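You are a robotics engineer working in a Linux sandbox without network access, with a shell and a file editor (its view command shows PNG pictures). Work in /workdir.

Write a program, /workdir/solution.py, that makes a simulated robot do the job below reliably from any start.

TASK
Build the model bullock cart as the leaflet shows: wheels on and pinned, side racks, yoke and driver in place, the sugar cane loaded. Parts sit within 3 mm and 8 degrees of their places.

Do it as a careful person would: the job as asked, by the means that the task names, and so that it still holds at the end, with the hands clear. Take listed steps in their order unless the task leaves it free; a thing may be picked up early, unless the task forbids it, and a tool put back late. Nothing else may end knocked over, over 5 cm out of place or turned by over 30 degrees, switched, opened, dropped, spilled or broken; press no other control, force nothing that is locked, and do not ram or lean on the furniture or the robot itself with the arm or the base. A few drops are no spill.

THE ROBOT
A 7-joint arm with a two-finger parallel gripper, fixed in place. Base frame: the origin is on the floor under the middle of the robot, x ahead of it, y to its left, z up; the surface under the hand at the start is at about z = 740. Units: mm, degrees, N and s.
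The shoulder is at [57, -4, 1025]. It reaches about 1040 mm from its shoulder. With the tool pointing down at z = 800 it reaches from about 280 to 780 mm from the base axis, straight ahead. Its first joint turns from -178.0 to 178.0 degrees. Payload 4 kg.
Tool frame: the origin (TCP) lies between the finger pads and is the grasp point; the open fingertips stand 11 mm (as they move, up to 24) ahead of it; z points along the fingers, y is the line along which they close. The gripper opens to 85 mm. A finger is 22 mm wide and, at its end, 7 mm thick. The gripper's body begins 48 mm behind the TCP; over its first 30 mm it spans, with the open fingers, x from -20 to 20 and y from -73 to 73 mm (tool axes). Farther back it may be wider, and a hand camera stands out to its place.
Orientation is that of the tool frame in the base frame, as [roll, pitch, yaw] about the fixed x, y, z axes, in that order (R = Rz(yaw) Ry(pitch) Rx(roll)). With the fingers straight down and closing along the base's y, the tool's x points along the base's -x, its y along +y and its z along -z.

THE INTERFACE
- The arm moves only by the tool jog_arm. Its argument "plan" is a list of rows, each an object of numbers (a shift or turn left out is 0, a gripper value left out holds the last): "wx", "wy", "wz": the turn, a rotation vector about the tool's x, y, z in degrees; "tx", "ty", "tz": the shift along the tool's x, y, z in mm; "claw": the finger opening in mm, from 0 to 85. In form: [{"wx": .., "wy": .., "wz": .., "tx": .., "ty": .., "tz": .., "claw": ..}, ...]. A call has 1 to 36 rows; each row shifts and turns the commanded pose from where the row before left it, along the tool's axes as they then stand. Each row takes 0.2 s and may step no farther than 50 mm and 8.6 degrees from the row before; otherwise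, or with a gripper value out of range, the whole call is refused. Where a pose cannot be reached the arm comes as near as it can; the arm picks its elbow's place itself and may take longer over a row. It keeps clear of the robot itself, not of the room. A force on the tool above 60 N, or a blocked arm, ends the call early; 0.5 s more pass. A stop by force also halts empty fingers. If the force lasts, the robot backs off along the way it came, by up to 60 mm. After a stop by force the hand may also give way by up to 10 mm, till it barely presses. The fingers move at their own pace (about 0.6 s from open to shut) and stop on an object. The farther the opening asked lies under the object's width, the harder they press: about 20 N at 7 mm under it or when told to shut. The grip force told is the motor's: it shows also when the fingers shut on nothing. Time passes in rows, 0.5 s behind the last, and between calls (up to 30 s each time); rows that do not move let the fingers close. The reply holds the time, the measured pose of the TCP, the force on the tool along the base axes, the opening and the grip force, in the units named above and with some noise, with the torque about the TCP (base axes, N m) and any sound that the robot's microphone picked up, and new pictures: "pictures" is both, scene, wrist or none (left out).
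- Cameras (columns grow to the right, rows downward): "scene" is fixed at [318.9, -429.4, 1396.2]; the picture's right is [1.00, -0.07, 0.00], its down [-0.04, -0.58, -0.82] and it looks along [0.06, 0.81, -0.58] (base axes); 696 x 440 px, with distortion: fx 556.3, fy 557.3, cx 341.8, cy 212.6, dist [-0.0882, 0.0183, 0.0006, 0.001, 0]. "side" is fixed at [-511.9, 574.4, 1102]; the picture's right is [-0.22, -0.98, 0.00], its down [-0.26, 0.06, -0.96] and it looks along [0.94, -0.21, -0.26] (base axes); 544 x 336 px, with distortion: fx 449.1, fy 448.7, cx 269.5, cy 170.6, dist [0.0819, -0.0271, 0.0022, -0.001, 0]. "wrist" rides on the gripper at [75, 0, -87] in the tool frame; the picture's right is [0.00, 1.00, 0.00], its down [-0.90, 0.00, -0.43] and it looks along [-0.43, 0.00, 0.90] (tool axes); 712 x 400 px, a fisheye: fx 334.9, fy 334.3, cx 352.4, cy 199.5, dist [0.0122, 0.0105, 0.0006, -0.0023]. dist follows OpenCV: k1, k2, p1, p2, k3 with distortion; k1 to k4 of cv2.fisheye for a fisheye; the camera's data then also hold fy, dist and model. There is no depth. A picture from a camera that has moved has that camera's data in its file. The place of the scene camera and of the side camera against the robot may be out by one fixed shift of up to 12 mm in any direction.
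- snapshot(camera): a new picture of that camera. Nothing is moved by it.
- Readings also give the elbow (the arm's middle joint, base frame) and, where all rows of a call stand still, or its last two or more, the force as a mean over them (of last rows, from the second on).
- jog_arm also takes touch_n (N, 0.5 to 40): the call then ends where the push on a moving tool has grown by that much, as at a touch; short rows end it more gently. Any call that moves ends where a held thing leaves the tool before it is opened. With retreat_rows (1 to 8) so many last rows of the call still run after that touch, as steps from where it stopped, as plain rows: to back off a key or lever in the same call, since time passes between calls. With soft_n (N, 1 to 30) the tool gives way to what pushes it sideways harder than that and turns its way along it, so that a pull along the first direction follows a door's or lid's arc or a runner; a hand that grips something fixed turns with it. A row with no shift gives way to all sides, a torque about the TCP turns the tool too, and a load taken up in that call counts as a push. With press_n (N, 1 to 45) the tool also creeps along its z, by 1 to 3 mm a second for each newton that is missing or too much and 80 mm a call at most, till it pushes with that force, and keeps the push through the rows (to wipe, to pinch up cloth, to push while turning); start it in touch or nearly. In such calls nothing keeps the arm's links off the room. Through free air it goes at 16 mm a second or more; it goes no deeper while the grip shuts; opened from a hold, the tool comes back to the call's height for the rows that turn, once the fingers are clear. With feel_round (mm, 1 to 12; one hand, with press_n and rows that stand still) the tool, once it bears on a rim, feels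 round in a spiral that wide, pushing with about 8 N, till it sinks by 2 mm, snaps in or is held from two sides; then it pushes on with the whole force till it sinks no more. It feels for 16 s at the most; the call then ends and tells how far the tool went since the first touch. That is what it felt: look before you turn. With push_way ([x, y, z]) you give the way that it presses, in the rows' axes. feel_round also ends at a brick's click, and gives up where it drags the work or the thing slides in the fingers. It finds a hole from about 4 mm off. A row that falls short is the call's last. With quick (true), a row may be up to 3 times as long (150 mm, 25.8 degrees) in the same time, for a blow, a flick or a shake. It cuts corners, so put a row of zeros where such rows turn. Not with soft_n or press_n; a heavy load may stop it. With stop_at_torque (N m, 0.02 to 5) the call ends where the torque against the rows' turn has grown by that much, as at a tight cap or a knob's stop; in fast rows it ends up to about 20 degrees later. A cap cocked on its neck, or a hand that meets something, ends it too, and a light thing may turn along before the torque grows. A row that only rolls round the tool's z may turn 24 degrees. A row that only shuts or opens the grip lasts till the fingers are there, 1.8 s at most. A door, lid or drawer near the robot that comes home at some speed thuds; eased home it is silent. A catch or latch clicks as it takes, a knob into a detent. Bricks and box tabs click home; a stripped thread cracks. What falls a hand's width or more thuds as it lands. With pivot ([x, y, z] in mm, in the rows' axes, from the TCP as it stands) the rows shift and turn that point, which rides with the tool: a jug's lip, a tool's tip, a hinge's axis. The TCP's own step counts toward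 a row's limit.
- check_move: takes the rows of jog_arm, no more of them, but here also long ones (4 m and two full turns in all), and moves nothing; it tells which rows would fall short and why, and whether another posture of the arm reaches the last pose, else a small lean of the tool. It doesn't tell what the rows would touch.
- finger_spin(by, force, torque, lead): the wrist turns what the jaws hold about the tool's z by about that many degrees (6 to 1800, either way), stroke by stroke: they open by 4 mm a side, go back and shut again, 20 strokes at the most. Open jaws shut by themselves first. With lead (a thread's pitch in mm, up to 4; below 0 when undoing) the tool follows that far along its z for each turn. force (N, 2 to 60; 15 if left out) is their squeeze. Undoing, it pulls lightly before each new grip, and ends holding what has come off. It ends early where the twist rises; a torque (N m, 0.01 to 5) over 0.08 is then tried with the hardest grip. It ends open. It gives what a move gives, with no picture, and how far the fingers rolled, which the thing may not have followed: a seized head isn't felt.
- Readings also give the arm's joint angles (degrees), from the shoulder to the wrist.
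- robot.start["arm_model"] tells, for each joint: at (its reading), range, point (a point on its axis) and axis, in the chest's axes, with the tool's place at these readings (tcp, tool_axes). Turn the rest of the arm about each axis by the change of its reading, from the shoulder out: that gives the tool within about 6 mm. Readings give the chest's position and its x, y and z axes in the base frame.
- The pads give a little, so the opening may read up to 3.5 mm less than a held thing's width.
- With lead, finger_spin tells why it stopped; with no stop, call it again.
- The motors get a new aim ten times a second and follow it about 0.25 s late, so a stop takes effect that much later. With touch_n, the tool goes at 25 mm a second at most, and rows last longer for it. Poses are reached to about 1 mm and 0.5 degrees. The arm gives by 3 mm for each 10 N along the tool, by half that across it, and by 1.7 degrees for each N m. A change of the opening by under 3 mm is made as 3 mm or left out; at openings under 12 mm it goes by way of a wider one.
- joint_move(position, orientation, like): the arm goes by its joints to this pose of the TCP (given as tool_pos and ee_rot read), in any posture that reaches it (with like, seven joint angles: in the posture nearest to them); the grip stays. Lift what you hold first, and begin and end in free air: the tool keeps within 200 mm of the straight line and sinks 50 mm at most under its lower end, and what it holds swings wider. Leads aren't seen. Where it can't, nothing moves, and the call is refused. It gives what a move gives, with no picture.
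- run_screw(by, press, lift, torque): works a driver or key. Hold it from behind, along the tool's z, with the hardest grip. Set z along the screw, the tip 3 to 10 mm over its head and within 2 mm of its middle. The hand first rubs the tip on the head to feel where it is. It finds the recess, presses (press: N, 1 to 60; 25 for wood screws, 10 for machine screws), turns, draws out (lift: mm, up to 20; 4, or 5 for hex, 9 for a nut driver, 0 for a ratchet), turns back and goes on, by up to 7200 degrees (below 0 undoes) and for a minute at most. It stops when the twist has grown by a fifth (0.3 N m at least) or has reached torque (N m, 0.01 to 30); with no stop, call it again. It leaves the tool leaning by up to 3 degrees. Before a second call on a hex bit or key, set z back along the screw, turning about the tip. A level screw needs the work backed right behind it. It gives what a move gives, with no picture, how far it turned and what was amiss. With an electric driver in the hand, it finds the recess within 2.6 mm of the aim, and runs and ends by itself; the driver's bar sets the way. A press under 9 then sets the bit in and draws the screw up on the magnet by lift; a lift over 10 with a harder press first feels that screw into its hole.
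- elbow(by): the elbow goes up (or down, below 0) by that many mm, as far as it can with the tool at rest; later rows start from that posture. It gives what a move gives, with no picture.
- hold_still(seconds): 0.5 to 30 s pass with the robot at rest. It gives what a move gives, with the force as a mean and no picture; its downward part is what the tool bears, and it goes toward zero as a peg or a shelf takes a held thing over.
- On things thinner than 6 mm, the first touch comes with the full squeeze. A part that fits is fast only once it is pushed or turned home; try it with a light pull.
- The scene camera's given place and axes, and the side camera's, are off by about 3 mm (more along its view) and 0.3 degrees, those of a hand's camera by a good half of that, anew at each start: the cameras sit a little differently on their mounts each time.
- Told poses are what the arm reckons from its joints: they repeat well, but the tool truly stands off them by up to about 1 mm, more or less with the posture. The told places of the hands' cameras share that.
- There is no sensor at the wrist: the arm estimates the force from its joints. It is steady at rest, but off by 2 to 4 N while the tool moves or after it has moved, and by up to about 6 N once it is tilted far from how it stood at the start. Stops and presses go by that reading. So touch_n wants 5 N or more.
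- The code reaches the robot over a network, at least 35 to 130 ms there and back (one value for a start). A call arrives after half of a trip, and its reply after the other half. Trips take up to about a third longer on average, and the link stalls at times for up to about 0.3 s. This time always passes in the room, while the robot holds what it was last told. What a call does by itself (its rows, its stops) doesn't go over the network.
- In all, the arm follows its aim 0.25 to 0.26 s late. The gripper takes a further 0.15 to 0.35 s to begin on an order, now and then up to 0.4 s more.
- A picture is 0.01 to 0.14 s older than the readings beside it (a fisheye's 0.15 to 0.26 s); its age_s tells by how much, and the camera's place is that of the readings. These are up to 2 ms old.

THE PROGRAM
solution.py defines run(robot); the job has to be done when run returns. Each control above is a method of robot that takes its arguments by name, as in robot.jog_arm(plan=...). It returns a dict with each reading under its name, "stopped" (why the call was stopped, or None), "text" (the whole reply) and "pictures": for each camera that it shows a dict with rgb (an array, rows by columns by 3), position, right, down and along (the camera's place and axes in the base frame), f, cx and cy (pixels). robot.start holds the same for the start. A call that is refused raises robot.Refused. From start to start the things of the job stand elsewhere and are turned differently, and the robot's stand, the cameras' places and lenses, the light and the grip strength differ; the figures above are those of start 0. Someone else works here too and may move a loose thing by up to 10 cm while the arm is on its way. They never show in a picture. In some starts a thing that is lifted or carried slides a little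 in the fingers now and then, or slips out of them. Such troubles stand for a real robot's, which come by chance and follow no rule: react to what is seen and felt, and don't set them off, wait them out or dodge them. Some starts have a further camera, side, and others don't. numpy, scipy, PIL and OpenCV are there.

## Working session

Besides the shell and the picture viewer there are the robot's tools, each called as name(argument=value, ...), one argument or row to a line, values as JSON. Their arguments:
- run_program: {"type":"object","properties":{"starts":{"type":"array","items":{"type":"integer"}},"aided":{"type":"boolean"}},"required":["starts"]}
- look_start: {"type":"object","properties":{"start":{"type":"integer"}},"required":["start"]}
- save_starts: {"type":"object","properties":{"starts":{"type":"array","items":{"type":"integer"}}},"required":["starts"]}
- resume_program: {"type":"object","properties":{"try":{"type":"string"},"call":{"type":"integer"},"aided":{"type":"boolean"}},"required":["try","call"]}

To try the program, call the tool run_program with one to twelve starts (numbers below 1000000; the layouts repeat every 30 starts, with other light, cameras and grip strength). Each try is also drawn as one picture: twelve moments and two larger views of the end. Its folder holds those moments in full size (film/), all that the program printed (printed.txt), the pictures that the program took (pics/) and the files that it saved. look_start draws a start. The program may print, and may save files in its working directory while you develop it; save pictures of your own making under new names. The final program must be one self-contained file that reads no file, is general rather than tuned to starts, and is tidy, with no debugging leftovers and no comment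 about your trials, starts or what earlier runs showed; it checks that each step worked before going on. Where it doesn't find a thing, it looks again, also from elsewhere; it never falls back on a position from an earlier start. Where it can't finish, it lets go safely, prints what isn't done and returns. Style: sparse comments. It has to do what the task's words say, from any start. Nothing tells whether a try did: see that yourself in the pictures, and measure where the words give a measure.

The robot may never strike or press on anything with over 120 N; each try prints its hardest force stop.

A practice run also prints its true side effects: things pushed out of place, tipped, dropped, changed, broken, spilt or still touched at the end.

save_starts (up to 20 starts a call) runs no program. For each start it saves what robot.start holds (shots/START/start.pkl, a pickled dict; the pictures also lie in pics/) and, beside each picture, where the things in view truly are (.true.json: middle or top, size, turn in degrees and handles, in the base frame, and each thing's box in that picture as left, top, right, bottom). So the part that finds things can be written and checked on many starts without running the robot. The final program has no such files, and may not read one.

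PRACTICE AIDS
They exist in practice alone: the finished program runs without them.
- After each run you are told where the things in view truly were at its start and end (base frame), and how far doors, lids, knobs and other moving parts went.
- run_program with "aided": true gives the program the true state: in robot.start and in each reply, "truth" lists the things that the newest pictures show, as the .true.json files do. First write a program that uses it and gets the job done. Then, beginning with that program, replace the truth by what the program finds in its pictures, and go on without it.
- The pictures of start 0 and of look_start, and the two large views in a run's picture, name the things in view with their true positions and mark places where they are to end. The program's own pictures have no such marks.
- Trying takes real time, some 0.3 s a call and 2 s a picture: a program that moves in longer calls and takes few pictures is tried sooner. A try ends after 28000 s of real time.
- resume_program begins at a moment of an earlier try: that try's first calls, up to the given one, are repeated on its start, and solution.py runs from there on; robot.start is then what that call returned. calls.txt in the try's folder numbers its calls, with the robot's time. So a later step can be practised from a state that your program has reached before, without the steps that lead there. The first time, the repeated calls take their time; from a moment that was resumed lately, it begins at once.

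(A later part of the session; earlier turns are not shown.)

```bash
cd /workdir; cat src/e_plan.py
```

```text
# ---------------------------------------------------------------- planning

SHOULDER = np.array([60.0, 0, 1025])
UPPER_ARM, FOREARM, WRIST = 420.8, 314.4, 309.5
OPEN = 85

Pick = namedtuple("Pick", "cost tool grip opening")
Put = namedtuple("Put", "cost turn drop opening")


def wrist_roll(tool):
    """The last joint's angle with the elbow up, or None where the arm can't take the pose that way."""
    reach = tool[:3, 3] - WRIST * tool[:3, 2] - SHOULDER
    far, reach = norm(reach), unit(reach)
    if not 260 < far < 726:
        return None
    cos = (far ** 2 + FOREARM ** 2 - UPPER_ARM ** 2) / (2 * far * FOREARM)
    forearm = cos * reach + np.sqrt(1 - cos ** 2) * unit(reach * reach[2] - Z)
    hinge = unit(np.cross(forearm, tool[:3, 2]))
    if not 14 < angle(forearm, tool[:3, 2]) < 110 or hinge @ np.cross(Z, reach) < -0.1:
        return None
    return bearing([tool[:3, 0] @ np.cross(tool[:3, 2], hinge), tool[:3, 0] @ hinge])


def strain(tool):
    slope = angle(tool[:3, 2], -Z)
    roll = wrist_roll(tool) if slope < 70 else None
    if roll is None or abs(roll) > 160:
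        return np.inf
    far = norm(tool[:3, 3] - WRIST * tool[:3, 2] - SHOULDER)
    return slope ** 2 / 150 + max(abs(roll) - 110, 0) / 3 + max(far - 700, 0)


def polar(tool, roll=None):
    """Bearing, radius, height, lean and twist of a tool pose; paths are straight in these."""
    offset = tool[:3, 3] - SHOULDER
    local = turn(Z, -bearing(offset)) @ tool
    lean = swing(-Z, local[:3, 2])
    roll = (wrist_roll(tool) or 0) if roll is None else roll
    twist = roll + wrap(bearing((motion(-lean) @ local)[:3, 0]) - roll)
    return np.array([bearing(offset), norm(offset[:2]), tool[2, 3], *lean[3:5], twist])


def unpolar(way):
    heading, radius, height, lean_x, lean_y, twist = way
    return (shift(*SHOULDER[:2], height) @ turn(Z, heading) @ motion([radius, 0, 0, lean_x, lean_y, 0])
            @ turn(Z, twist) @ turn(X, 180))


def pointing(point, lean, twist):
    """The tool at a point, leaning away from the robot."""
    offset = point - SHOULDER
    return unpolar([bearing(offset), norm(offset[:2]), point[2], 0, -lean, twist])


def inward(tool):
    return unit((SHOULDER - tool[:3, 3]) * (1, 1, 0))


def polar_path(stations):
    path = []
    for a, b in zip(stations, stations[1:]):
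        d = b - a
        run = norm([np.radians(d[0]) * max(a[1], b[1]), d[1], d[2]])
        count = int(max(run / 40, (norm(d[3:5]) + abs(d[5]) + abs(d[0])) / 8)) + 1
        path += [unpolar(a + d * (k + 1) / count) for k in range(count)]
    return path


def lowest(bulk, pose):
    return carry(pose, bulk.corners)[:, 2].min()


def clearance(bulk, pose, bodies):
    gap = min(AMPLE, lowest(bulk, pose) - TABLE)
    for body in bodies:
        if norm(body.at - pose[:3, 3]) < body.shape.size + bulk.size:
            relative = inv(pose) @ body.pose
            gap = min(gap, bulk.gap(carry(relative, body.shape.cloud)), body.shape.gap(carry(inv(relative), bulk.corners)))
    return gap


def tightness(bulk, poses, bodies):
    """What it costs to pass close by things; infinite where one would be touched."""
    gap = AMPLE
    for pose in poses:
        gap = min(gap, clearance(bulk, pose, bodies))
        if gap < 0.4:
            return np.inf
    return 25 / gap


def backed(tool, distances=(0, 7, 16, 28, 42, 60)):
    return [tool @ shift(z=-d) for d in distances]


def by_strain(tools):
    costs = [strain(tool) for tool in tools]
    return [(costs[k], k) for k in np.argsort(costs) if costs[k] < np.inf]


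def plan_pick(kind, pose, grip, bodies, limit=np.inf, like=None):
    tools, best = pose @ np.array(TURNS[kind]) @ grip.pose, None
    tools = tools if like is None else tools[turned(like, tools) < 20]
    for cost, k in by_strain(tools):
        if cost + 7 >= limit:
            break
        for slack in (16, 9, 5) if strain(tools[k] @ shift(z=-30)) < np.inf else ():
            extra = tightness(hand(grip.width + slack), backed(tools[k]), bodies)
            if cost + extra + 50 / slack < limit and tightness(hand(grip.width), [tools[k]], bodies) < np.inf:
                limit = cost + extra + 50 / slack
                best = Pick(limit, tools[k], grip, min(grip.width + slack, OPEN))
            if extra < 50 / slack:
                break
    return best


def way_in(seat, pose):
    """Poses from home back along the seat's way, and up from there."""
    poses = [moved(pose, -seat.way * d) for d in np.linspace(0, seat.entry + 6, 2 + int(seat.entry / 8))]
    return poses + [moved(poses[-1], Z * d) for d in (15, 35, 60)]


def plan_put(seat, hold, width, bodies, limit=np.inf):
    if seat.sideways and abs(hold[1, 2]) < 0.9:  # a wheel goes on only when held by its rim
        return None
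    turns, best = TURNS[seat.kind], None
    tools = seat.pose @ np.array(turns) @ inv(hold)
    for cost, k in by_strain(tools):
        for drop in seat.drops:
            if cost + 5 * drop + 10 >= limit:
                break
            tool = moved(tools[k], -seat.way * drop)
            poses = way_in(seat, tool)
            total = cost + 5 * drop + tightness(hand(width), poses, bodies)
            for slack in (12, 6) if total < limit and strain(poses[-4]) < np.inf else ():
                extra = 50 / slack + tightness(hand(width + slack), backed(tool), bodies)
                if total + extra < limit:
                    limit = total + extra
                    best = Put(limit, turns[k], drop, width + slack)
    return best


def plan_grip(kind, pose, bodies, put_cost=lambda grip, limit: 0):
    """The cheapest pick, given what it would cost to put the part down from each grip."""
    best, limit = None, np.inf
    for grip in sorted(GRIPS[kind], key=lambda g: g.cost):
        pick = plan_pick(kind, pose, grip, bodies, limit - grip.cost)
        total = pick.cost + grip.cost + put_cost(grip, limit - pick.cost - grip.cost) if pick else np.inf
        if total < limit:
            best, limit = pick._replace(cost=total), total
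    return best


def plan_mount(kind, pose, seat, bodies):
    def put_cost(grip, limit):
        put = plan_put(seat, inv(grip.pose), grip.width, bodies, limit)
        return put.cost if put else np.inf

    return plan_grip(kind, pose, bodies, put_cost)


def blockers(seat, bodies):
    """What is in the way of a part going to its seat."""
    return [b for b in bodies if (b.shape.rests or seat.sideways and b.kind != "cart") and not b.seat and min(
        SHAPES[seat.kind].gap(carry(inv(pose) @ b.pose, b.shape.cloud)) for pose in way_in(seat, seat.pose)) < 6]


def serving_cost(seats, cart_pose, bodies):
    """What it costs to serve the seats from plain grips, with the cart at this pose and no loose part in the way."""
    fixed, total = [Body("cart", cart_pose)] + [b for b in bodies if b.kind in ("board", "leaflet")], 0
    for seat in (seat.on(cart_pose) for seat in seats):
        cost = np.inf
        for grip in GRIPS[seat.kind] if not blockers(seat, fixed) else ():
            put = grip.cost < 30 and plan_put(seat, inv(grip.pose), grip.width, fixed, cost)
            cost = put.cost if put else cost
        total += cost
    return total


def plan_route(start, roll, goal, loads, bodies):
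    """Poses that take the tool to the goal: straight if that is near, or else over the top of everything."""
    def gap(tool):
        return min(clearance(bulk, tool @ hold, bodies) for bulk, hold in loads)

    def raised(way, inward):
        way = way - (0, inward, 0, 0, 0, 0)
        way[2] = max(way[2], height)
        while way[1] > 380 and wrist_roll(unpolar(way)) is None:
            way *= (1, 0.98, 1, 0.97, 0.97, 1)
        return way

    a, b = polar(start, roll), polar(goal)
    wanted = min(12, gap(start), gap(goal)) - 1
    tops = [carry(o.pose, o.shape.corners)[:, 2].max() for o in bodies if o.kind != "leaflet"]
    between = [unpolar(a + (b - a) * t) for t in np.linspace(0, 1, 7)]
    hang = max(tool[2, 3] - lowest(bulk, tool @ hold) for tool in between for bulk, hold in loads)
    options = [[a, b]] if norm(start[:3, 3] - goal[:3, 3]) < 130 and turned(start, goal) < 35 else []
    for extra, inward in ((0, 0), (0, 50), (40, 0), (40, 110), (100, 60), (100, 180)):
        height = max(tops + [TABLE + 90]) + 22 + hang + extra
        ends = [raised(a, 0), raised(a, inward), raised(b, inward), raised(b, 0)]
        options += [[a, *ends, b], [a, *ends[1:3], b]][:2 if inward else 1]
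    best, widest = None, 0
    for stations in options:
        path = polar_path([s for k, s in enumerate(stations) if not k or abs(s - stations[k - 1]).max() > 0.01])
        least = min([gap(tool) for tool in path], default=AMPLE)
        if least >= wanted:
            return path
        if least > widest:
            best, widest = path, least
    if best is None:
        raise Trouble("there is no free way for the hand")
    return best


# ---------------------------------------------------------------- the arm

class Arm:
    def __init__(self, robot):
        self.robot = robot
        self.note(robot.start)

    def note(self, reply):
        self.pose = shift(*reply["tool_pos"])
        self.pose[:3, :3] = Rotation.from_euler("xyz", reply["ee_rot"], degrees=True).as_matrix()
        self.opening, self.roll = reply["gripper_width"], reply["joint angles"][6]
        dbg_reply(reply)
        return reply

    def jog(self, rows, **options):
        return self.note(self.robot.jog_arm(plan=rows, **options))

    def follow(self, poses, **options):
        """Runs through the poses; returns the reason if it was stopped."""
        steps = [inv(a) @ b for a, b in zip([self.pose] + poses, poses)]
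        rows = [dict(zip(("tx", "ty", "tz", "wx", "wy", "wz"), map(float, [*s[:3, 3], *rotvec(s)]))) for s in steps]
        for k in range(0, len(rows), 36):
            stopped = self.jog(rows[k:k + 36], **options)["stopped"]
            if stopped:
                return stopped
        return None

    def line(self, goal, stride=25, **options):
        step = np.r_[goal[:3, 3] - self.pose[:3, 3], rotvec(goal @ inv(self.pose))]
        count = int(max(norm(step[:3]) / stride, norm(step[3:]) / 6)) + 1
        return self.follow([nudge(self.pose, step * (k + 1) / count) for k in range(count)], **options)

    def off(self, goal):
        return norm(goal[:3, 3] - self.pose[:3, 3])

    def settle(self, goal, within=0.35):
        for _ in range(4):
            if self.off(goal) > within or turned(self.pose, goal) > 0.5:
                self.line(goal)

    def claw(self, opening):
        self.jog([{"claw": float(opening)}, {}])

    def unfold(self, tool):
        """Goes to a high pose with the elbow up, whatever the posture was."""
        heading, *_, twist = polar(tool)
        self.note(self.robot.joint_move(
            position=tool[:3, 3].tolist(), like=[float(heading), 25, 0, 80, 0, 70, float(twist)],
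            orientation=Rotation.from_matrix(tool[:3, :3]).as_euler("xyz", degrees=True).tolist()))
```

```bash
cd /workdir; sed -n 1,300p src/f_task.py
```

```text
# ---------------------------------------------------------------- the job

PECKS = [np.zeros(2)] + [radius * np.array([np.cos(t), np.sin(t)]) for radius, count in ((0.8, 6), (1.5, 11), (2.3, 15))
                         for t in np.arange(count) * 2 * np.pi / count]
TOLERANCE, TILT_TOLERANCE = 2.5, 7.0
WHEEL_LIFT = 14.0


class Builder:
    def __init__(self, robot):
        self.robot, self.arm, self.world, self.camera = robot, Arm(robot), World(), Camera()
        self.held = self.hold = self.seeming = self.width = None
        self.heading, self.tries_in_grip, self.facing_forward = 0, 0, False

    # ------------------------------------------------------------ moving and looking

    def loads(self):
        return [(hand(round(self.arm.opening)), UPRIGHT)] + ([(self.held.shape, self.hold)] if self.held else [])

    def roomy(self, tool):
        bodies = self.world.besides(self.held)
        return strain(tool) < np.inf and all(clearance(bulk, tool @ hold, bodies) > 8 for bulk, hold in self.loads())

    def check_hold(self):
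        if self.held and self.arm.opening < self.width - 5:
            part, self.held = self.held, None
            self.world.bodies.remove(part)
            raise Trouble(f"the {part.kind} slipped out of the fingers")

    def go(self, goal):
        arm = self.arm
        stopped = arm.follow(plan_route(arm.pose, arm.roll, goal, self.loads(), self.world.besides(self.held)))
        self.check_hold()
        if not stopped and arm.off(goal) > 3:
            arm.settle(goal, 2)
        if stopped or arm.off(goal) > 8:
            raise Trouble(stopped or "the arm fell short")

    def look(self):
        picture = self.arm.jog([{}, {}], pictures="wrist")["pictures"]["wrist"]
        self.check_hold()
        if self.held:
            self.held.pose = self.arm.pose @ self.hold
        view = View(self.camera, picture, self.arm.pose, self.arm.opening)
        dbg_view(self, view)
        return view

    def look_from(self, tools):
        """A picture from the first of these poses that has room, in a list."""
        for tool in tools:
            if self.roomy(tool):
                self.go(tool)
                return [self.look()]
        return []

    def in_sight(self, thing, tool):
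        """The share of a thing that nothing hides from the camera at this tool pose."""
        eye = (tool @ self.camera.mount)[:3, 3]
        to = carry(thing.pose, thing.shape.dots[:60, :3]) - eye
        placed = [(b.shape.solids, b.pose) for b in self.world.besides(thing, self.held)]
        return np.mean(cast(placed + [(fingers(round(self.arm.opening)), tool)], eye, unit(to))[0] > norm(to, axis=1) - 2)

    def look_around(self, thing, tool):
        """Two pictures of a thing from behind a tool pose, one of them from the side."""
        side = 1 if (self.arm.pose[:3, 3] - tool[:3, 3]) @ tool[:3, 1] > 0 else -1
        views = []
        for asides in ((60 * side, -60 * side, 35 * side, -35 * side), (0,)):
            tools = [moved(tool @ shift(0, aside, -back), inward(tool) * pull + Z * up)
                     for up, pull in ((0, 0), (0, 30), (35, 30), (35, 70), (80, 110))
                     for back in (80, 105, 60) for aside in asides]
            views += self.look_from(t for t in tools if self.in_sight(thing, t) > 0.5) or self.look_from(tools)
        if not views:
            raise Trouble("there is no room to look from")
        return views

    def vantage(self, thing):
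        """The tool pose at a thing from behind which it shows best."""
        def worth(tool):
            back = tool @ shift(z=-90)
            return self.roomy(back) and (2 + self.in_sight(thing, back) - angle(tool[:3, 2], -Z) / 150
                                         - abs(polar(tool)[5] - self.arm.roll) / 900)

        return max((pointing(thing.at, lean, twist) for lean in (45, 30, 15, 0) for twist in range(-135, 136, 45)), key=worth)

    def survey(self, heading, radius=525, twist=90, asides=(-40, -20, 0, 20, 40)):
        tools = [unpolar([heading + aside, radius, 1080, 0, 0, twist]) @ turn(Y, 18) for aside in asides]
        tools = sorted(tools, key=lambda t: bearing(t[:3, 3]), reverse=bool(polar(self.arm.pose)[0] > heading))
        return [view for tool in tools for view in self.look_from([tool])]

    def prepare(self):
        scene = self.robot.start["pictures"]["scene"]
        eye, sight = np.array(scene["position"]), np.array(scene["along"])
        self.heading = bearing(eye + sight * (TABLE - eye[2]) / sight[2] - SHOULDER)
        self.arm.claw(OPEN)
        try:
            self.arm.unfold(unpolar([self.heading - 40, 450, 1100, 0, 0, 90]))
        except self.robot.Refused:
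            self.arm.line(moved(self.arm.pose, Z * max(1080 - self.arm.pose[2, 3], 0)))
        views = self.survey(self.heading)
        calibrate(self.camera, views)
        self.world.discover(views)
        self.search(set(STOCK))

    def search(self, kinds):
        """Surveys the table from ever new places while one of these things is missing."""
        for radius, twist, aside in ((490, -90, 0), (580, 90, 10), (420, 90, -10), (560, -90, -10)):
            if not kinds & set(self.world.missing()):
                return
            if self.world.all("cart"):
                self.heading = bearing(self.world.cart.at - SHOULDER)
            views = self.survey(self.heading + aside, radius, twist)
            self.world.review(views)
            self.world.discover(views)

    def examine(self, part, tool):
        views = self.look_around(part, tool)
        self.world.review(views, part)
        if not self.world.locate(part, views):
            self.world.bodies.remove(part)
            self.world.discover(views)
            raise Trouble(f"the {part.kind} isn't where it was")
        return views

    # ------------------------------------------------------------ taking a part

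    def take(self, part, seat):
        """Picks a part up in a grip from which it can go to the seat, whose pose is in the base frame."""
        others = self.world.besides(part)
        pick = plan_mount(part.kind, part.pose, seat, others)
        for _ in range(3):
            if not pick:
                raise Trouble(f"no grip suits the {part.kind}")
            views = self.examine(part, pick.tool)
            others, before = self.world.besides(part), pick.tool
            pick = (plan_pick(part.kind, part.pose, pick.grip, others, like=before)
                    or plan_mount(part.kind, part.pose, seat, others))
            if pick and turned(before, pick.tool) < 25 and norm((before - pick.tool)[:3, 3]) < 25:
                break
        else:
            raise Trouble(f"the {part.kind} doesn't stay in one place")
        dbg_pick(part, pick)
        self.reach(pick)
        view = self.look()
        before = part.pose
        for v in views + [view]:
            v.explain(others)
        fit = self.world.fit(part.kind, part.pose, views + [view], others)
        dbg_fit("preclose", Body(part.kind, fit.pose), fit, views + [view])
        if self.world.gone([part], [view]) or not sound(fit) or norm((fit.pose - before)[:3, 3]) > 3.5:
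            raise Trouble(f"the {part.kind} isn't between the fingers")
        part.pose = fit.pose
        self.close(part, pick.grip)
        self.withdraw()
        self.track(self.look())

    def reach(self, pick):
        arm = self.arm
        arm.claw(pick.opening)
        self.go(pick.tool @ shift(z=-30))
        arm.settle(pick.tool @ shift(z=-30), 0.6)
        if arm.line(pick.tool, 3, touch_n=8):
            dbg("  reach touched %.1f short" % arm.off(pick.tool))
            if arm.off(pick.tool) > 3:
                raise Trouble("the fingers met something")
            arm.line(arm.pose @ shift(z=-1.5))
        else:
            arm.settle(pick.tool, 0.6)

    def close(self, part, grip):
        """Shuts the fingers, which centre the part and square it to themselves."""
        arm = self.arm
        arm.claw(0)
        dbg("  closed", arm.opening)
        if abs(arm.opening - grip.width) > 4:
            raise Trouble(f"the fingers didn't close on the {part.kind}")
        meant, seen = inv(grip.pose), inv(arm.pose) @ part.pose
        if part.kind in ROUND:
            seen = frame(seen[:3, 3], seen[:3, 2] * np.sign(seen[:3, 2] @ meant[:3, 2]), meant[:3, 0])
        else:
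            seen = min(seen @ np.array(TURNS[part.kind]), key=lambda pose: turned(meant, pose))
        step = np.r_[(seen - meant)[:3, 3], rotvec(seen @ inv(meant))]
        dbg("  off grip", step)
        self.held, self.hold, self.width = part, nudge(meant, step * (1, 0, 1, 0, 1, 0)), arm.opening
        part.seat, part.doubted, self.tries_in_grip = None, False, 0
        view = self.look()
        seen = Body(part.kind, part.pose)
        outline = refine(seen, [view], self.world.besides(part), [1, 1, 1, 1.5, 1.5, 1.5], (5, 3, 2, 2))
        self.seeming = inv(view.tool) @ seen.pose
        dbg("  seeming", view.n, "%.2f" % outline, np.r_[(self.seeming - self.hold)[:3, 3], rotvec(self.seeming @ inv(self.hold))])

    def withdraw(self):
        """Draws the held part off the axle if it is on one, and lifts it."""
        arm, part = self.arm, self.held
        part.pose = arm.pose @ self.hold
        for seat in SEATS[:2] if part.kind == "wheel" else ():
            offset, _ = self.world.error(part, seat)
            left = seat.entry + offset @ seat.way
            if norm(offset[1:]) < 8 and 0 < left < seat.entry + 10:
                arm.line(moved(arm.pose, -seat.on(self.world.cart.pose).way * (left + 6)), 3)
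        arm.line(moved(arm.pose, Z * 30), 5)
        self.check_hold()

    def track(self, view):
        """Notices whether the held part has slid or swung, by comparing with how it seemed when it was gripped."""
        part, others, tool = self.held, self.world.besides(self.held), view.tool
        pads = tool @ shift(z=fingertip(self.width) - 10)
        down = unit(-Z + tool[:3, 1] * tool[2, 1])
        axes = frame(pads[:3, 3], down, np.cross(tool[:3, 1], down))
        view.explain(others)
        anchor = inv(axes) @ tool @ self.seeming
        lever = carry(anchor, part.shape.dots[:, :3])[:, 0].mean()
        swings = (0, -8 * np.sign(lever), -20 * np.sign(lever)) if abs(lever) > 7 else (0,)
        fits = []
        for slid, swung in product((0, 2, 5, 8, 12), swings):
            body = Body(part.kind, axes @ motion([0, 0, slid, 0, swung, 0]) @ anchor)
            spread = [0.1, 0.1, 3 if slid else 0.1, 0.2, 5 if swung else 0.2, 0.2]
            outline = refine(body, [view], others, spread, (4, 3, 2, 2), axes)
            seen, suit, _ = view.weigh(part.shape, body.pose[None], 1200)[:, 0]
            fits.append((outline + suit / (seen + 0.02) - 0.07 * (bool(slid) + bool(swung)), body.pose))
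        score, pose = max(fits, key=lambda f: f[0])
        change = inv(tool) @ pose @ inv(self.seeming)
        dbg_track(self, view, fits, pose)
        if score > 0.9 and norm(carry(change @ self.hold - self.hold, part.shape.corners), axis=1).max() > 1.5:
            self.hold, self.seeming = change @ self.hold, change @ self.seeming
            part.pose = tool @ self.hold
            dbg("  SLID")

    # ------------------------------------------------------------ putting a part down

    def home(self, seat, put):
        return moved(seat.pose @ put.turn @ inv(self.hold), -seat.way * put.drop)

    def poised(self, seat, put, gap):
        return moved(self.home(seat, put), -seat.way * (seat.entry - put.drop + gap))

    def plan_put(self, seat):
        put = plan_put(seat, self.hold, round(self.width), self.world.besides(self.held))
        if not put or blockers(seat, self.world.besides(self.held)):
            raise Trouble(f"the way for the {seat.kind} isn't free")
        return put

    def line_up(self, seat, base):
        """Brings the held part to just before a seat on the base body, looking at both as it comes."""
        for _ in range(4):
            put, before = self.plan_put(seat.on(base.pose)), base.pose
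            ready = self.poised(seat.on(base.pose), put, 6)
            if angle(ready[:3, 2], -Z) > 25:
                ready = self.vantage(Body(seat.kind, seat.on(base.pose).pose)) @ shift(z=-45)
            views = self.look_from(moved(ready, Z * up + inward(ready) * pull)
                                   for pull in (0, 20, 50, 90) for up in (60, 85, 40, 120))
            if not views:
                raise Trouble("there is no room to look from")
            self.track(views[0])
            self.world.review(views, base, self.held)
            if not self.world.locate(base, views):
                raise Trouble(f"the {base.kind} isn't where it was")
            if norm((base.pose - before)[:3, 3]) > 10 or turned(base.pose, before) > 5:
                continue
            put, before = self.plan_put(seat.on(base.pose)), base.pose
            self.go(self.poised(seat.on(base.pose), put, 6))
            views.append(self.look())
            self.track(views[1])
            if self.world.gone([base], views[1:]):
                self.world.locate(base, views[1:])
            elif self.world.locate(base, views) and norm((base.pose - before)[:3, 3]) < 5:
                dbg_put(self, seat, put)
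                return put
            self.arm.line(moved(self.arm.pose, Z * 30))
        raise Trouble(f"the {base.kind} doesn't stay in one place")

    def drop_in(self, seat, put):
        """Lowers the held part into its hole, trying round about where it meets the rim."""
        arm = self.arm
        for peck in PECKS:
            aside = np.r_[peck, 0]
            arm.settle(moved(self.poised(seat, put, 3), aside), 0.3)
            home = moved(self.home(seat, put), aside)
            touched = arm.line(moved(home, -Z * (0 if put.drop else 1.5)), 1.2, touch_n=seat.push)
            self.check_hold()
            left = arm.pose[2, 3] - home[2, 3]
            dbg("  peck", peck, "left %.1f" % left, (arm.pose - home)[:2, 3], bool(touched))
            if left < max(2.5, 0.45 * (seat.entry - put.drop)):
                arm.line(moved(arm.pose, Z * (0.8 if touched else 0)))
                return
            arm.line(moved(arm.pose, Z * (seat.entry - put.drop + 3 - left)), 4)
        raise Trouble(f"the {seat.kind} doesn't go in")

    def axle_height(self, ready):
        """Touches the held wheel down on the table; returns the tool's height that sets the bore level with the axle."""
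        arm = self.arm
        arm.line(ready, 4)
        touched = arm.line(moved(ready, -Z * (WHEEL_LIFT + 6)), 1.2, touch_n=6)
        self.check_hold()
        height = arm.pose[2, 3] + WHEEL_LIFT if touched else ready[2, 3]
        dbg("  touch-down %.1f" % (height - ready[2, 3]), bool(touched))
        arm.line(moved(ready, Z * (height - ready[2, 3])), 4)
        return height

    def push_wheel(self, seat, distance):
        """Moves the held wheel along the axle; returns how far the light cart gave way."""
```

```bash
cd /workdir; sed -n 300,600p src/f_task.py; cat dev/hooks.py dev/p.sh dev/ed.py
```

```text
        """Moves the held wheel along the axle; returns how far the light cart gave way."""
        arm, cart = self.arm, self.world.cart
        before, start = seat.on(cart.pose), arm.pose
        way = unit(before.way * (1, 1, 0))
        arm.line(moved(start, way * distance), 2 if distance > 10 else 1.2, touch_n=seat.push)
        if not self.world.locate(cart, [self.look()]):
            arm.line(start, 3)
            raise Trouble("the cart isn't where it was")
        gained = (arm.pose - start - seat.on(cart.pose).pose + before.pose)[:3, 3] @ way
        dbg("  push %.1f gained %.1f" % (distance, gained), (seat.on(cart.pose).pose - before.pose)[:3, 3])
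        return distance - gained

    def slide_on(self, seat, put):
        arm, cart = self.arm, self.world.cart
        for aside, up in ((0, 0), (1.3, 0), (-1.3, 0), (0, -1), (0, 1)):
            placed = seat.on(cart.pose)
            height = self.axle_height(self.poised(placed, put, 6))
            ready = moved(self.poised(placed, put, 2), cart.pose[:3, 1] * aside)
            arm.settle(moved(ready, Z * (height + up - ready[2, 3])), 0.3)
            lost = self.push_wheel(seat, 7)
            if lost < 1.7:
                left = seat.entry - 5 + lost
                for _ in range(3):
                    left = self.push_wheel(seat, left + 0.5) - 0.5
                    if left < 1.3:
                        break
                return
            arm.line(moved(arm.pose, -placed.way * (13 - lost)), 3)
            self.track(self.look())
        raise Trouble("the wheel doesn't go onto the axle")

    def open_and_leave(self, opening):
        arm = self.arm
        arm.claw(opening)
        arm.line(arm.pose @ shift(z=-35), 7)
        for _ in range(3):
            if clearance(hand(OPEN), arm.pose, self.world.bodies) < 10:
                arm.line(moved(arm.pose, Z * 25))
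        arm.claw(OPEN)

    def let_go(self, opening):
        part, self.held = self.held, None
        part.pose = self.arm.pose @ self.hold
        self.open_and_leave(opening)
        return part

    def mount(self, seat):
        cart = self.world.cart
        self.tries_in_grip += 1
        put = self.line_up(seat, cart)
        if seat.kind == "wheel":
            self.slide_on(seat, put)
        else:
            self.drop_in(seat.on(cart.pose), put)
        part = self.let_go(put.opening)
        part.pose = seat.on(cart.pose).pose
        self.verify(part, seat)

    def verify(self, part, seat):
        part.seat = None
        self.world.locate(self.world.cart, self.examine(part, self.vantage(part)))
        if not self.seated(part, seat):
            raise Trouble(f"the {part.kind} doesn't sit right")
        part.seat = seat

    def seated(self, part, seat):
        offset, tilt = self.world.error(part, seat)
        dbg("  seated?", part.kind, offset, "%.1f" % tilt)
        return norm(offset) < TOLERANCE and tilt < TILT_TOLERANCE

    def spot_for(self, part):
        """A board and a free place on it, which the part can be brought to and mounted from."""
        others, cart = self.world.besides(part), self.world.cart.pose
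        seats = [s.on(cart) for s in self.open_seats() if s.kind == part.kind and serving_cost([s], cart, others) < np.inf]
        boards = sorted(self.world.all("board"), key=lambda b: sum(norm(o.at - b.at) < 170 for o in others))
        for lay, board, y in product(LAYS[part.kind], boards, (0, -70, 70)):
            options = []
            for yaw in range(0, 360, 45):
                spot = Seat(part.kind, shift(0, y, 20 - lowest(part.shape, lay)) @ turn(Z, yaw) @ lay, -Z, 4)
                placed = spot.on(board.pose)
                if clearance(part.shape, moved(placed.pose, Z * 20), [b for b in others if b is not board]) > 15:
                    plan = (plan_put(placed, self.hold, round(self.width), others) if self.held
                            else plan_mount(part.kind, part.pose, placed, others))
                    options += [(plan.cost, spot)] if plan and not blockers(placed, others) else []
            for _, spot in sorted(options, key=lambda option: option[0]):
                if not seats or any(plan_mount(part.kind, board.pose @ spot.pose, seat, others) for seat in seats):
                    return board, spot
        raise Trouble(f"the {part.kind} can't be set aside")

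    def set_aside(self, part):
        """Sets a part down on a board, to have it out of the way or to take it in another grip."""
        board, spot = self.spot_for(part)
        dbg("ASIDE", part.kind, spot.pose[:3, 2:].T.ravel())
        if not self.held:
            self.take(part, spot.on(board.pose))
        put = self.line_up(spot, board)
        if self.arm.line(moved(self.home(spot.on(board.pose), put), -Z * 4), 1.2, touch_n=spot.push):
            self.arm.line(moved(self.arm.pose, Z * 1))
        self.check_hold()
        self.let_go(put.opening)

    def draw_cart(self, seats):
        """Draws the cart by its deck to a place where these seats can be served."""
        arm, world, cart = self.arm, self.world, self.world.cart
        self.examine(cart, self.vantage(cart))
        others = [b for b in world.besides(cart) if not b.seat]
        pick, options = plan_grip("cart", cart.pose, others), []
        for distance, heading in product((30, 55, 80) if pick else (), range(0, 360, 30)):
            by = turn(Z, heading)[:3, 0] * distance
            if strain(moved(pick.tool, by)) < np.inf and all(
                    clearance(cart.shape, moved(cart.pose, by * share + 5 * Z), others) > 2 for share in (0.5, 1)):
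                options.append((serving_cost(seats, moved(cart.pose, by), others) + distance / 3, by))
        cost, by = min(options, key=lambda option: option[0], default=(np.inf, None))
        if cost == np.inf:
            raise Trouble("the cart stands where it can't be built on")
        dbg("DRAW", by)
        self.reach(pick)
        arm.claw(0)
        arm.line(moved(arm.pose, by), 5, touch_n=15)
        world.put(cart, moved(cart.pose, (arm.pose - pick.tool)[:3, 3] * (1, 1, 0)))
        self.open_and_leave(OPEN)

    # ------------------------------------------------------------ the driver's facing

    def gaze_error(self, doll):
        """By how much the doll has to be turned to look ahead."""
        ahead, marks = bearing(-self.world.cart.pose[:3, 1]), []
        head = doll.at + Z * 18.5
        for asides in ((45, -45), (130, -130), (85, -85, 180)):
            for aside in asides:
                views = self.look_from(
                    shift(*head) @ turn(Z, ahead + aside * scale) @ turn(Y, lean) @ turn(X, 180) @ shift(25, 0, -back)
                    for scale in (1, 1.3) for lean in (15, 5, -10) for back in (35, 50, 70))
                for view in views:
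                    seen = Body(doll.kind, doll.pose)
                    refine(seen, views, self.world.besides(doll), [1, 1, 0.3, 0.3, 0.3, 0.1], (4, 2, 2))
                    marks.append(eye_marks(seen, view))
            facing, plain = gaze(marks) if marks else (0, 0)
            dbg("  gaze", wrap(ahead - facing), "%.2f" % plain)
            if plain > (0.2 if len(marks) < 3 else 0.1):
                return wrap(ahead - facing)
        raise Trouble("the driver's face can't be made out")

    def face_forward(self):
        arm, doll = self.arm, self.world.all("driver")[0]
        seat, grip = doll.seat, GRIPS["driver"][0]
        for _ in range(4):
            by = self.gaze_error(doll)
            if abs(by) < 3.5:
                self.facing_forward = True
                return
            self.verify(doll, seat)
            self.reach(Pick(0, pointing(doll.at + Z * grip.pose[2, 3], 0, -by / 2), grip, grip.width + 10))
            arm.claw(0)
            count = int(abs(by) / 8) + 1
            arm.follow([nudge(arm.pose, [0, 0, 0, 0, 0, by * (k + 1) / count]) for k in range(count)])
            self.open_and_leave(grip.width + 10)
        raise Trouble("the driver doesn't face forward")

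    # ------------------------------------------------------------ the steps

    def open_seats(self):
        return [seat for seat in SEATS if not any(b.seat is seat for b in self.world.bodies)]

    def fill(self, seats):
        """Does the next thing needed to get a part into one of these seats, which take the same kind."""
        world, kind = self.world, seats[0].kind
        self.search({"cart", kind})
        parts = [b for b in world.all(kind) if not b.seat]
        if not parts or not world.all("cart"):
            raise Trouble(f"no {kind} can be found")
        options, in_the_way = [], []
        for part, seat in product([self.held] if self.held else parts, seats):
            placed, others = seat.on(world.cart.pose), world.besides(part)
            if not self.held and not part.doubted and norm(world.error(part, seat)[0]) < 6:
                part.doubted = True
                return self.verify(part, seat)
            in_the_way += blockers(placed, others)
            plan = not blockers(placed, others) and (
                plan_put(placed, self.hold, round(self.width), others) if self.held
                else plan_mount(kind, part.pose, placed, others))
            options += [(plan.cost, part, seat)] if plan else []
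        if self.held and (not options or self.tries_in_grip > 1):
            return self.set_aside(self.held)
        if not options and serving_cost(seats, world.cart.pose, world.bodies) == np.inf:
            return self.draw_cart(seats)
        if not options:
            part = (in_the_way or parts)[0]
            self.examine(part, self.vantage(part))
            part.doubted, doubted = True, part.doubted
            return self.set_aside(part) if doubted else None
        _, part, seat = min(options, key=lambda option: option[0])
        if not self.held:
            self.take(part, seat.on(world.cart.pose))
        return self.mount(seat)

    def inspect(self):
        """Looks the finished model over; a part that doesn't show plainly in its place gets a closer look."""
        world = self.world
        middle = carry(world.cart.pose, np.array([[0, -60, 120.0]]))[0]
        views = [v for twist in (90, -90) for v in self.look_from(
            pointing(middle, lean, twist) @ shift(z=-back) for lean in (0, 15) for back in (70, 110))]
        if not views or not world.locate(world.cart, views):
            raise Trouble("the cart isn't where it was")
        for part in [b for b in world.bodies if b.seat]:
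            for view in views:
                view.explain(world.besides(part))
            fit = world.fit(part.kind, part.pose, views, world.besides(part))
            dbg_fit("final", Body(part.kind, fit.pose), fit, views)
            if not (sound(fit) and self.seated(Body(part.kind, fit.pose), part.seat)):
                self.verify(part, part.seat)

    def advance(self):
        """Does the next step; true once all is done."""
        seats = self.open_seats()
        if self.held and self.held.kind != seats[0].kind:
            self.set_aside(self.held)
        elif seats and seats[0].kind != "cane":
            self.facing_forward &= seats[0].kind != "driver"
            self.fill([s for s in seats if s.kind == seats[0].kind])
        elif not self.facing_forward:
            self.face_forward()
        elif seats:
            self.fill(seats)
        else:
            self.inspect()
            return True
        return False

    def get_clear(self):
        if self.held:
            self.withdraw()
        elif self.arm.opening < OPEN - 5:
            self.open_and_leave(self.arm.opening + 8)

    def recover(self):
        self.get_clear()
        views = self.survey(polar(self.arm.pose)[0], np.clip(polar(self.arm.pose)[1], 420, 560), asides=(-15, 0, 15))
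        self.world.review(views, self.held)
        self.world.discover(views)

    def build(self):
        """Works through the steps; returns what stopped it, if anything did."""
        step, troubles = self.prepare, []
        for _ in range(70):
            try:
                if step():
                    return None
                step = self.advance
            except (Trouble, self.robot.Refused) as trouble:
                print("Trying again:", trouble)
                troubles.append(str(trouble))
                if troubles[-5:] == [str(trouble)] * 5 or len(troubles) > 24:
                    break
                step = self.recover if self.world.all("cart") else self.prepare
        return troubles[-1] if troubles else "too many steps"

    def finish(self):
        """Lays down what is still held, and lifts the hand clear."""
        with suppress(Trouble, self.robot.Refused):
            if self.held:
                self.set_aside(self.held)
        with suppress(Trouble, self.robot.Refused):
            if self.held:
                self.arm.line(moved(self.arm.pose, Z * (TABLE - self.arm.pose[2, 3])), 5, touch_n=6)
                self.let_go(self.width + 12)
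            self.get_clear()
            self.go(unpolar([polar(self.arm.pose)[0], 420, 1080, 0, 0, np.clip(self.arm.roll, -90, 90)]))


def run(robot):
    builder = Builder(robot)
    trouble = builder.build()
    builder.finish()
    if trouble:
        print(f"Not done ({trouble}); still to fit:", ", ".join(s.kind for s in builder.open_seats()) or "nothing")
    else:
        print("The cart is built.")
import pickle as _pickle, time as _time
LEVEL=1; LOG=[]; TRUTH=[None]; CALLS=[0]; T0=_time.time()
KIND={'model cart with bullocks':'cart','cart wheel':'wheel','brass linch pin':'pin','side rack':'rack','yoke':'yoke','driver doll':'driver','sugar cane bundle':'cane','load board':'board','wheel board':'board'}
np.set_printoptions(precision=1,suppress=True,linewidth=200)
OUT=[]
def dbg(*a,level=1):
    if level<=LEVEL: print(*a,flush=True)
def truth_err(body,truth):
    T=[t for t in truth or [] if KIND.get(t['name'])==body.kind]
    if not T: return ''
    p=body.at+(body.pose[:3,:3]@[1,-89.7,46] if body.kind=='cart' else 0); t=min(T,key=lambda t:norm(t['centre']-p))
    return 'err %s tilt %.0f/%s'%((p-t['centre']).round(1),angle(body.pose[:3,2],Z),t['tilt'])
def dbg_fit(tag,body,fit,views):
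    dbg(tag,body.kind,','.join(str(getattr(v,'n','')) for v in views),body.at.round(1),'NONE' if not fit else ' '.join('%.2f'%x for x in fit[1:]),truth_err(body,[t for t in getattr(views[-1],'truth',[])] or [t for v in views[::-1] for t in getattr(v,'truth',[])]))
def dbg_reply(reply):
    TRUTH[0]=reply.get('truth'); CALLS[0]+=1
    if reply.get('stopped'): dbg('   stop:',reply['stopped'][:60],reply['contact_force'],reply.get('sound') or '',level=2)
def dbg_view(b,view):
    view.n=len(LOG)+1; view.truth=TRUTH[0] or []
    LOG.append(dict(n=view.n,call=CALLS[0]-1,tool=view.tool,opening=view.opening,told=view.pose,rigid=True,focal=view.focal,centre=view.centre,dist=view.dist,mount=b.camera.mount,truth=view.truth,
        bodies=[(o.kind,o.pose,SEATS.index(o.seat) if o.seat else None) for o in b.world.bodies],held=b.world.bodies.index(b.held) if b.held else None,hold=b.hold,seeming=b.seeming,width=b.width))
    _pickle.dump(LOG,open('log.pkl','wb'))
def dbg_pick(part,pick):
    dbg('PICK',part.kind,'call',CALLS[0]-1,'t %.0f'%(_time.time()-T0),'grip',[g is pick.grip for g in GRIPS[part.kind]].index(True),'open',pick.opening,'slope %.0f roll %.0f cost %.0f'%(angle(pick.tool[:3,2],-Z),wrist_roll(pick.tool),pick.cost))
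def dbg_put(b,seat,put):
    T=b.arm.pose; dbg('PUT',seat.kind,'call',CALLS[0]-1,'drop',put.drop,'open',put.opening,'slope %.0f roll %.0f cost %.0f'%(angle(T[:3,2],-Z),b.arm.roll,put.cost))
def dbg_track(b,view,fits,pose):
    H=inv(view.tool)@pose; k=[f[1] is pose for f in fits].index(True)
    dbg('  track',view.n,'k',k,'%.2f/%.2f'%(fits[k][0],fits[0][0]),np.r_[(H-b.seeming)[:3,3],rotvec(H@inv(b.seeming))],truth_err(b.held,view.truth))
#!/bin/bash
# p.sh RUN [all]
f=/workdir/runs/$1/printed.txt
if [ "$2" = all ]; then cut -c1-150 $f; else grep -vE "^(found|locate|final|preclose)|track [0-9]+ k 0|closed|off grip" $f | cut -c1-130; fi
def edit(p,*pairs):
    p='/workdir/'+p; s=open(p).read()
    for a,b in pairs:
        assert s.count(a)==1,(s.count(a),a)
        s=s.replace(a,b)
    open(p,'w').write(s)
def between(p,a,b,new):
    p='/workdir/'+p; s=open(p).read(); assert s.count(a)==1,(s.count(a),a); i=s.index(a); j=s.index(b,i+len(a)); open(p,'w').write(s[:i]+new+s[j:])
```

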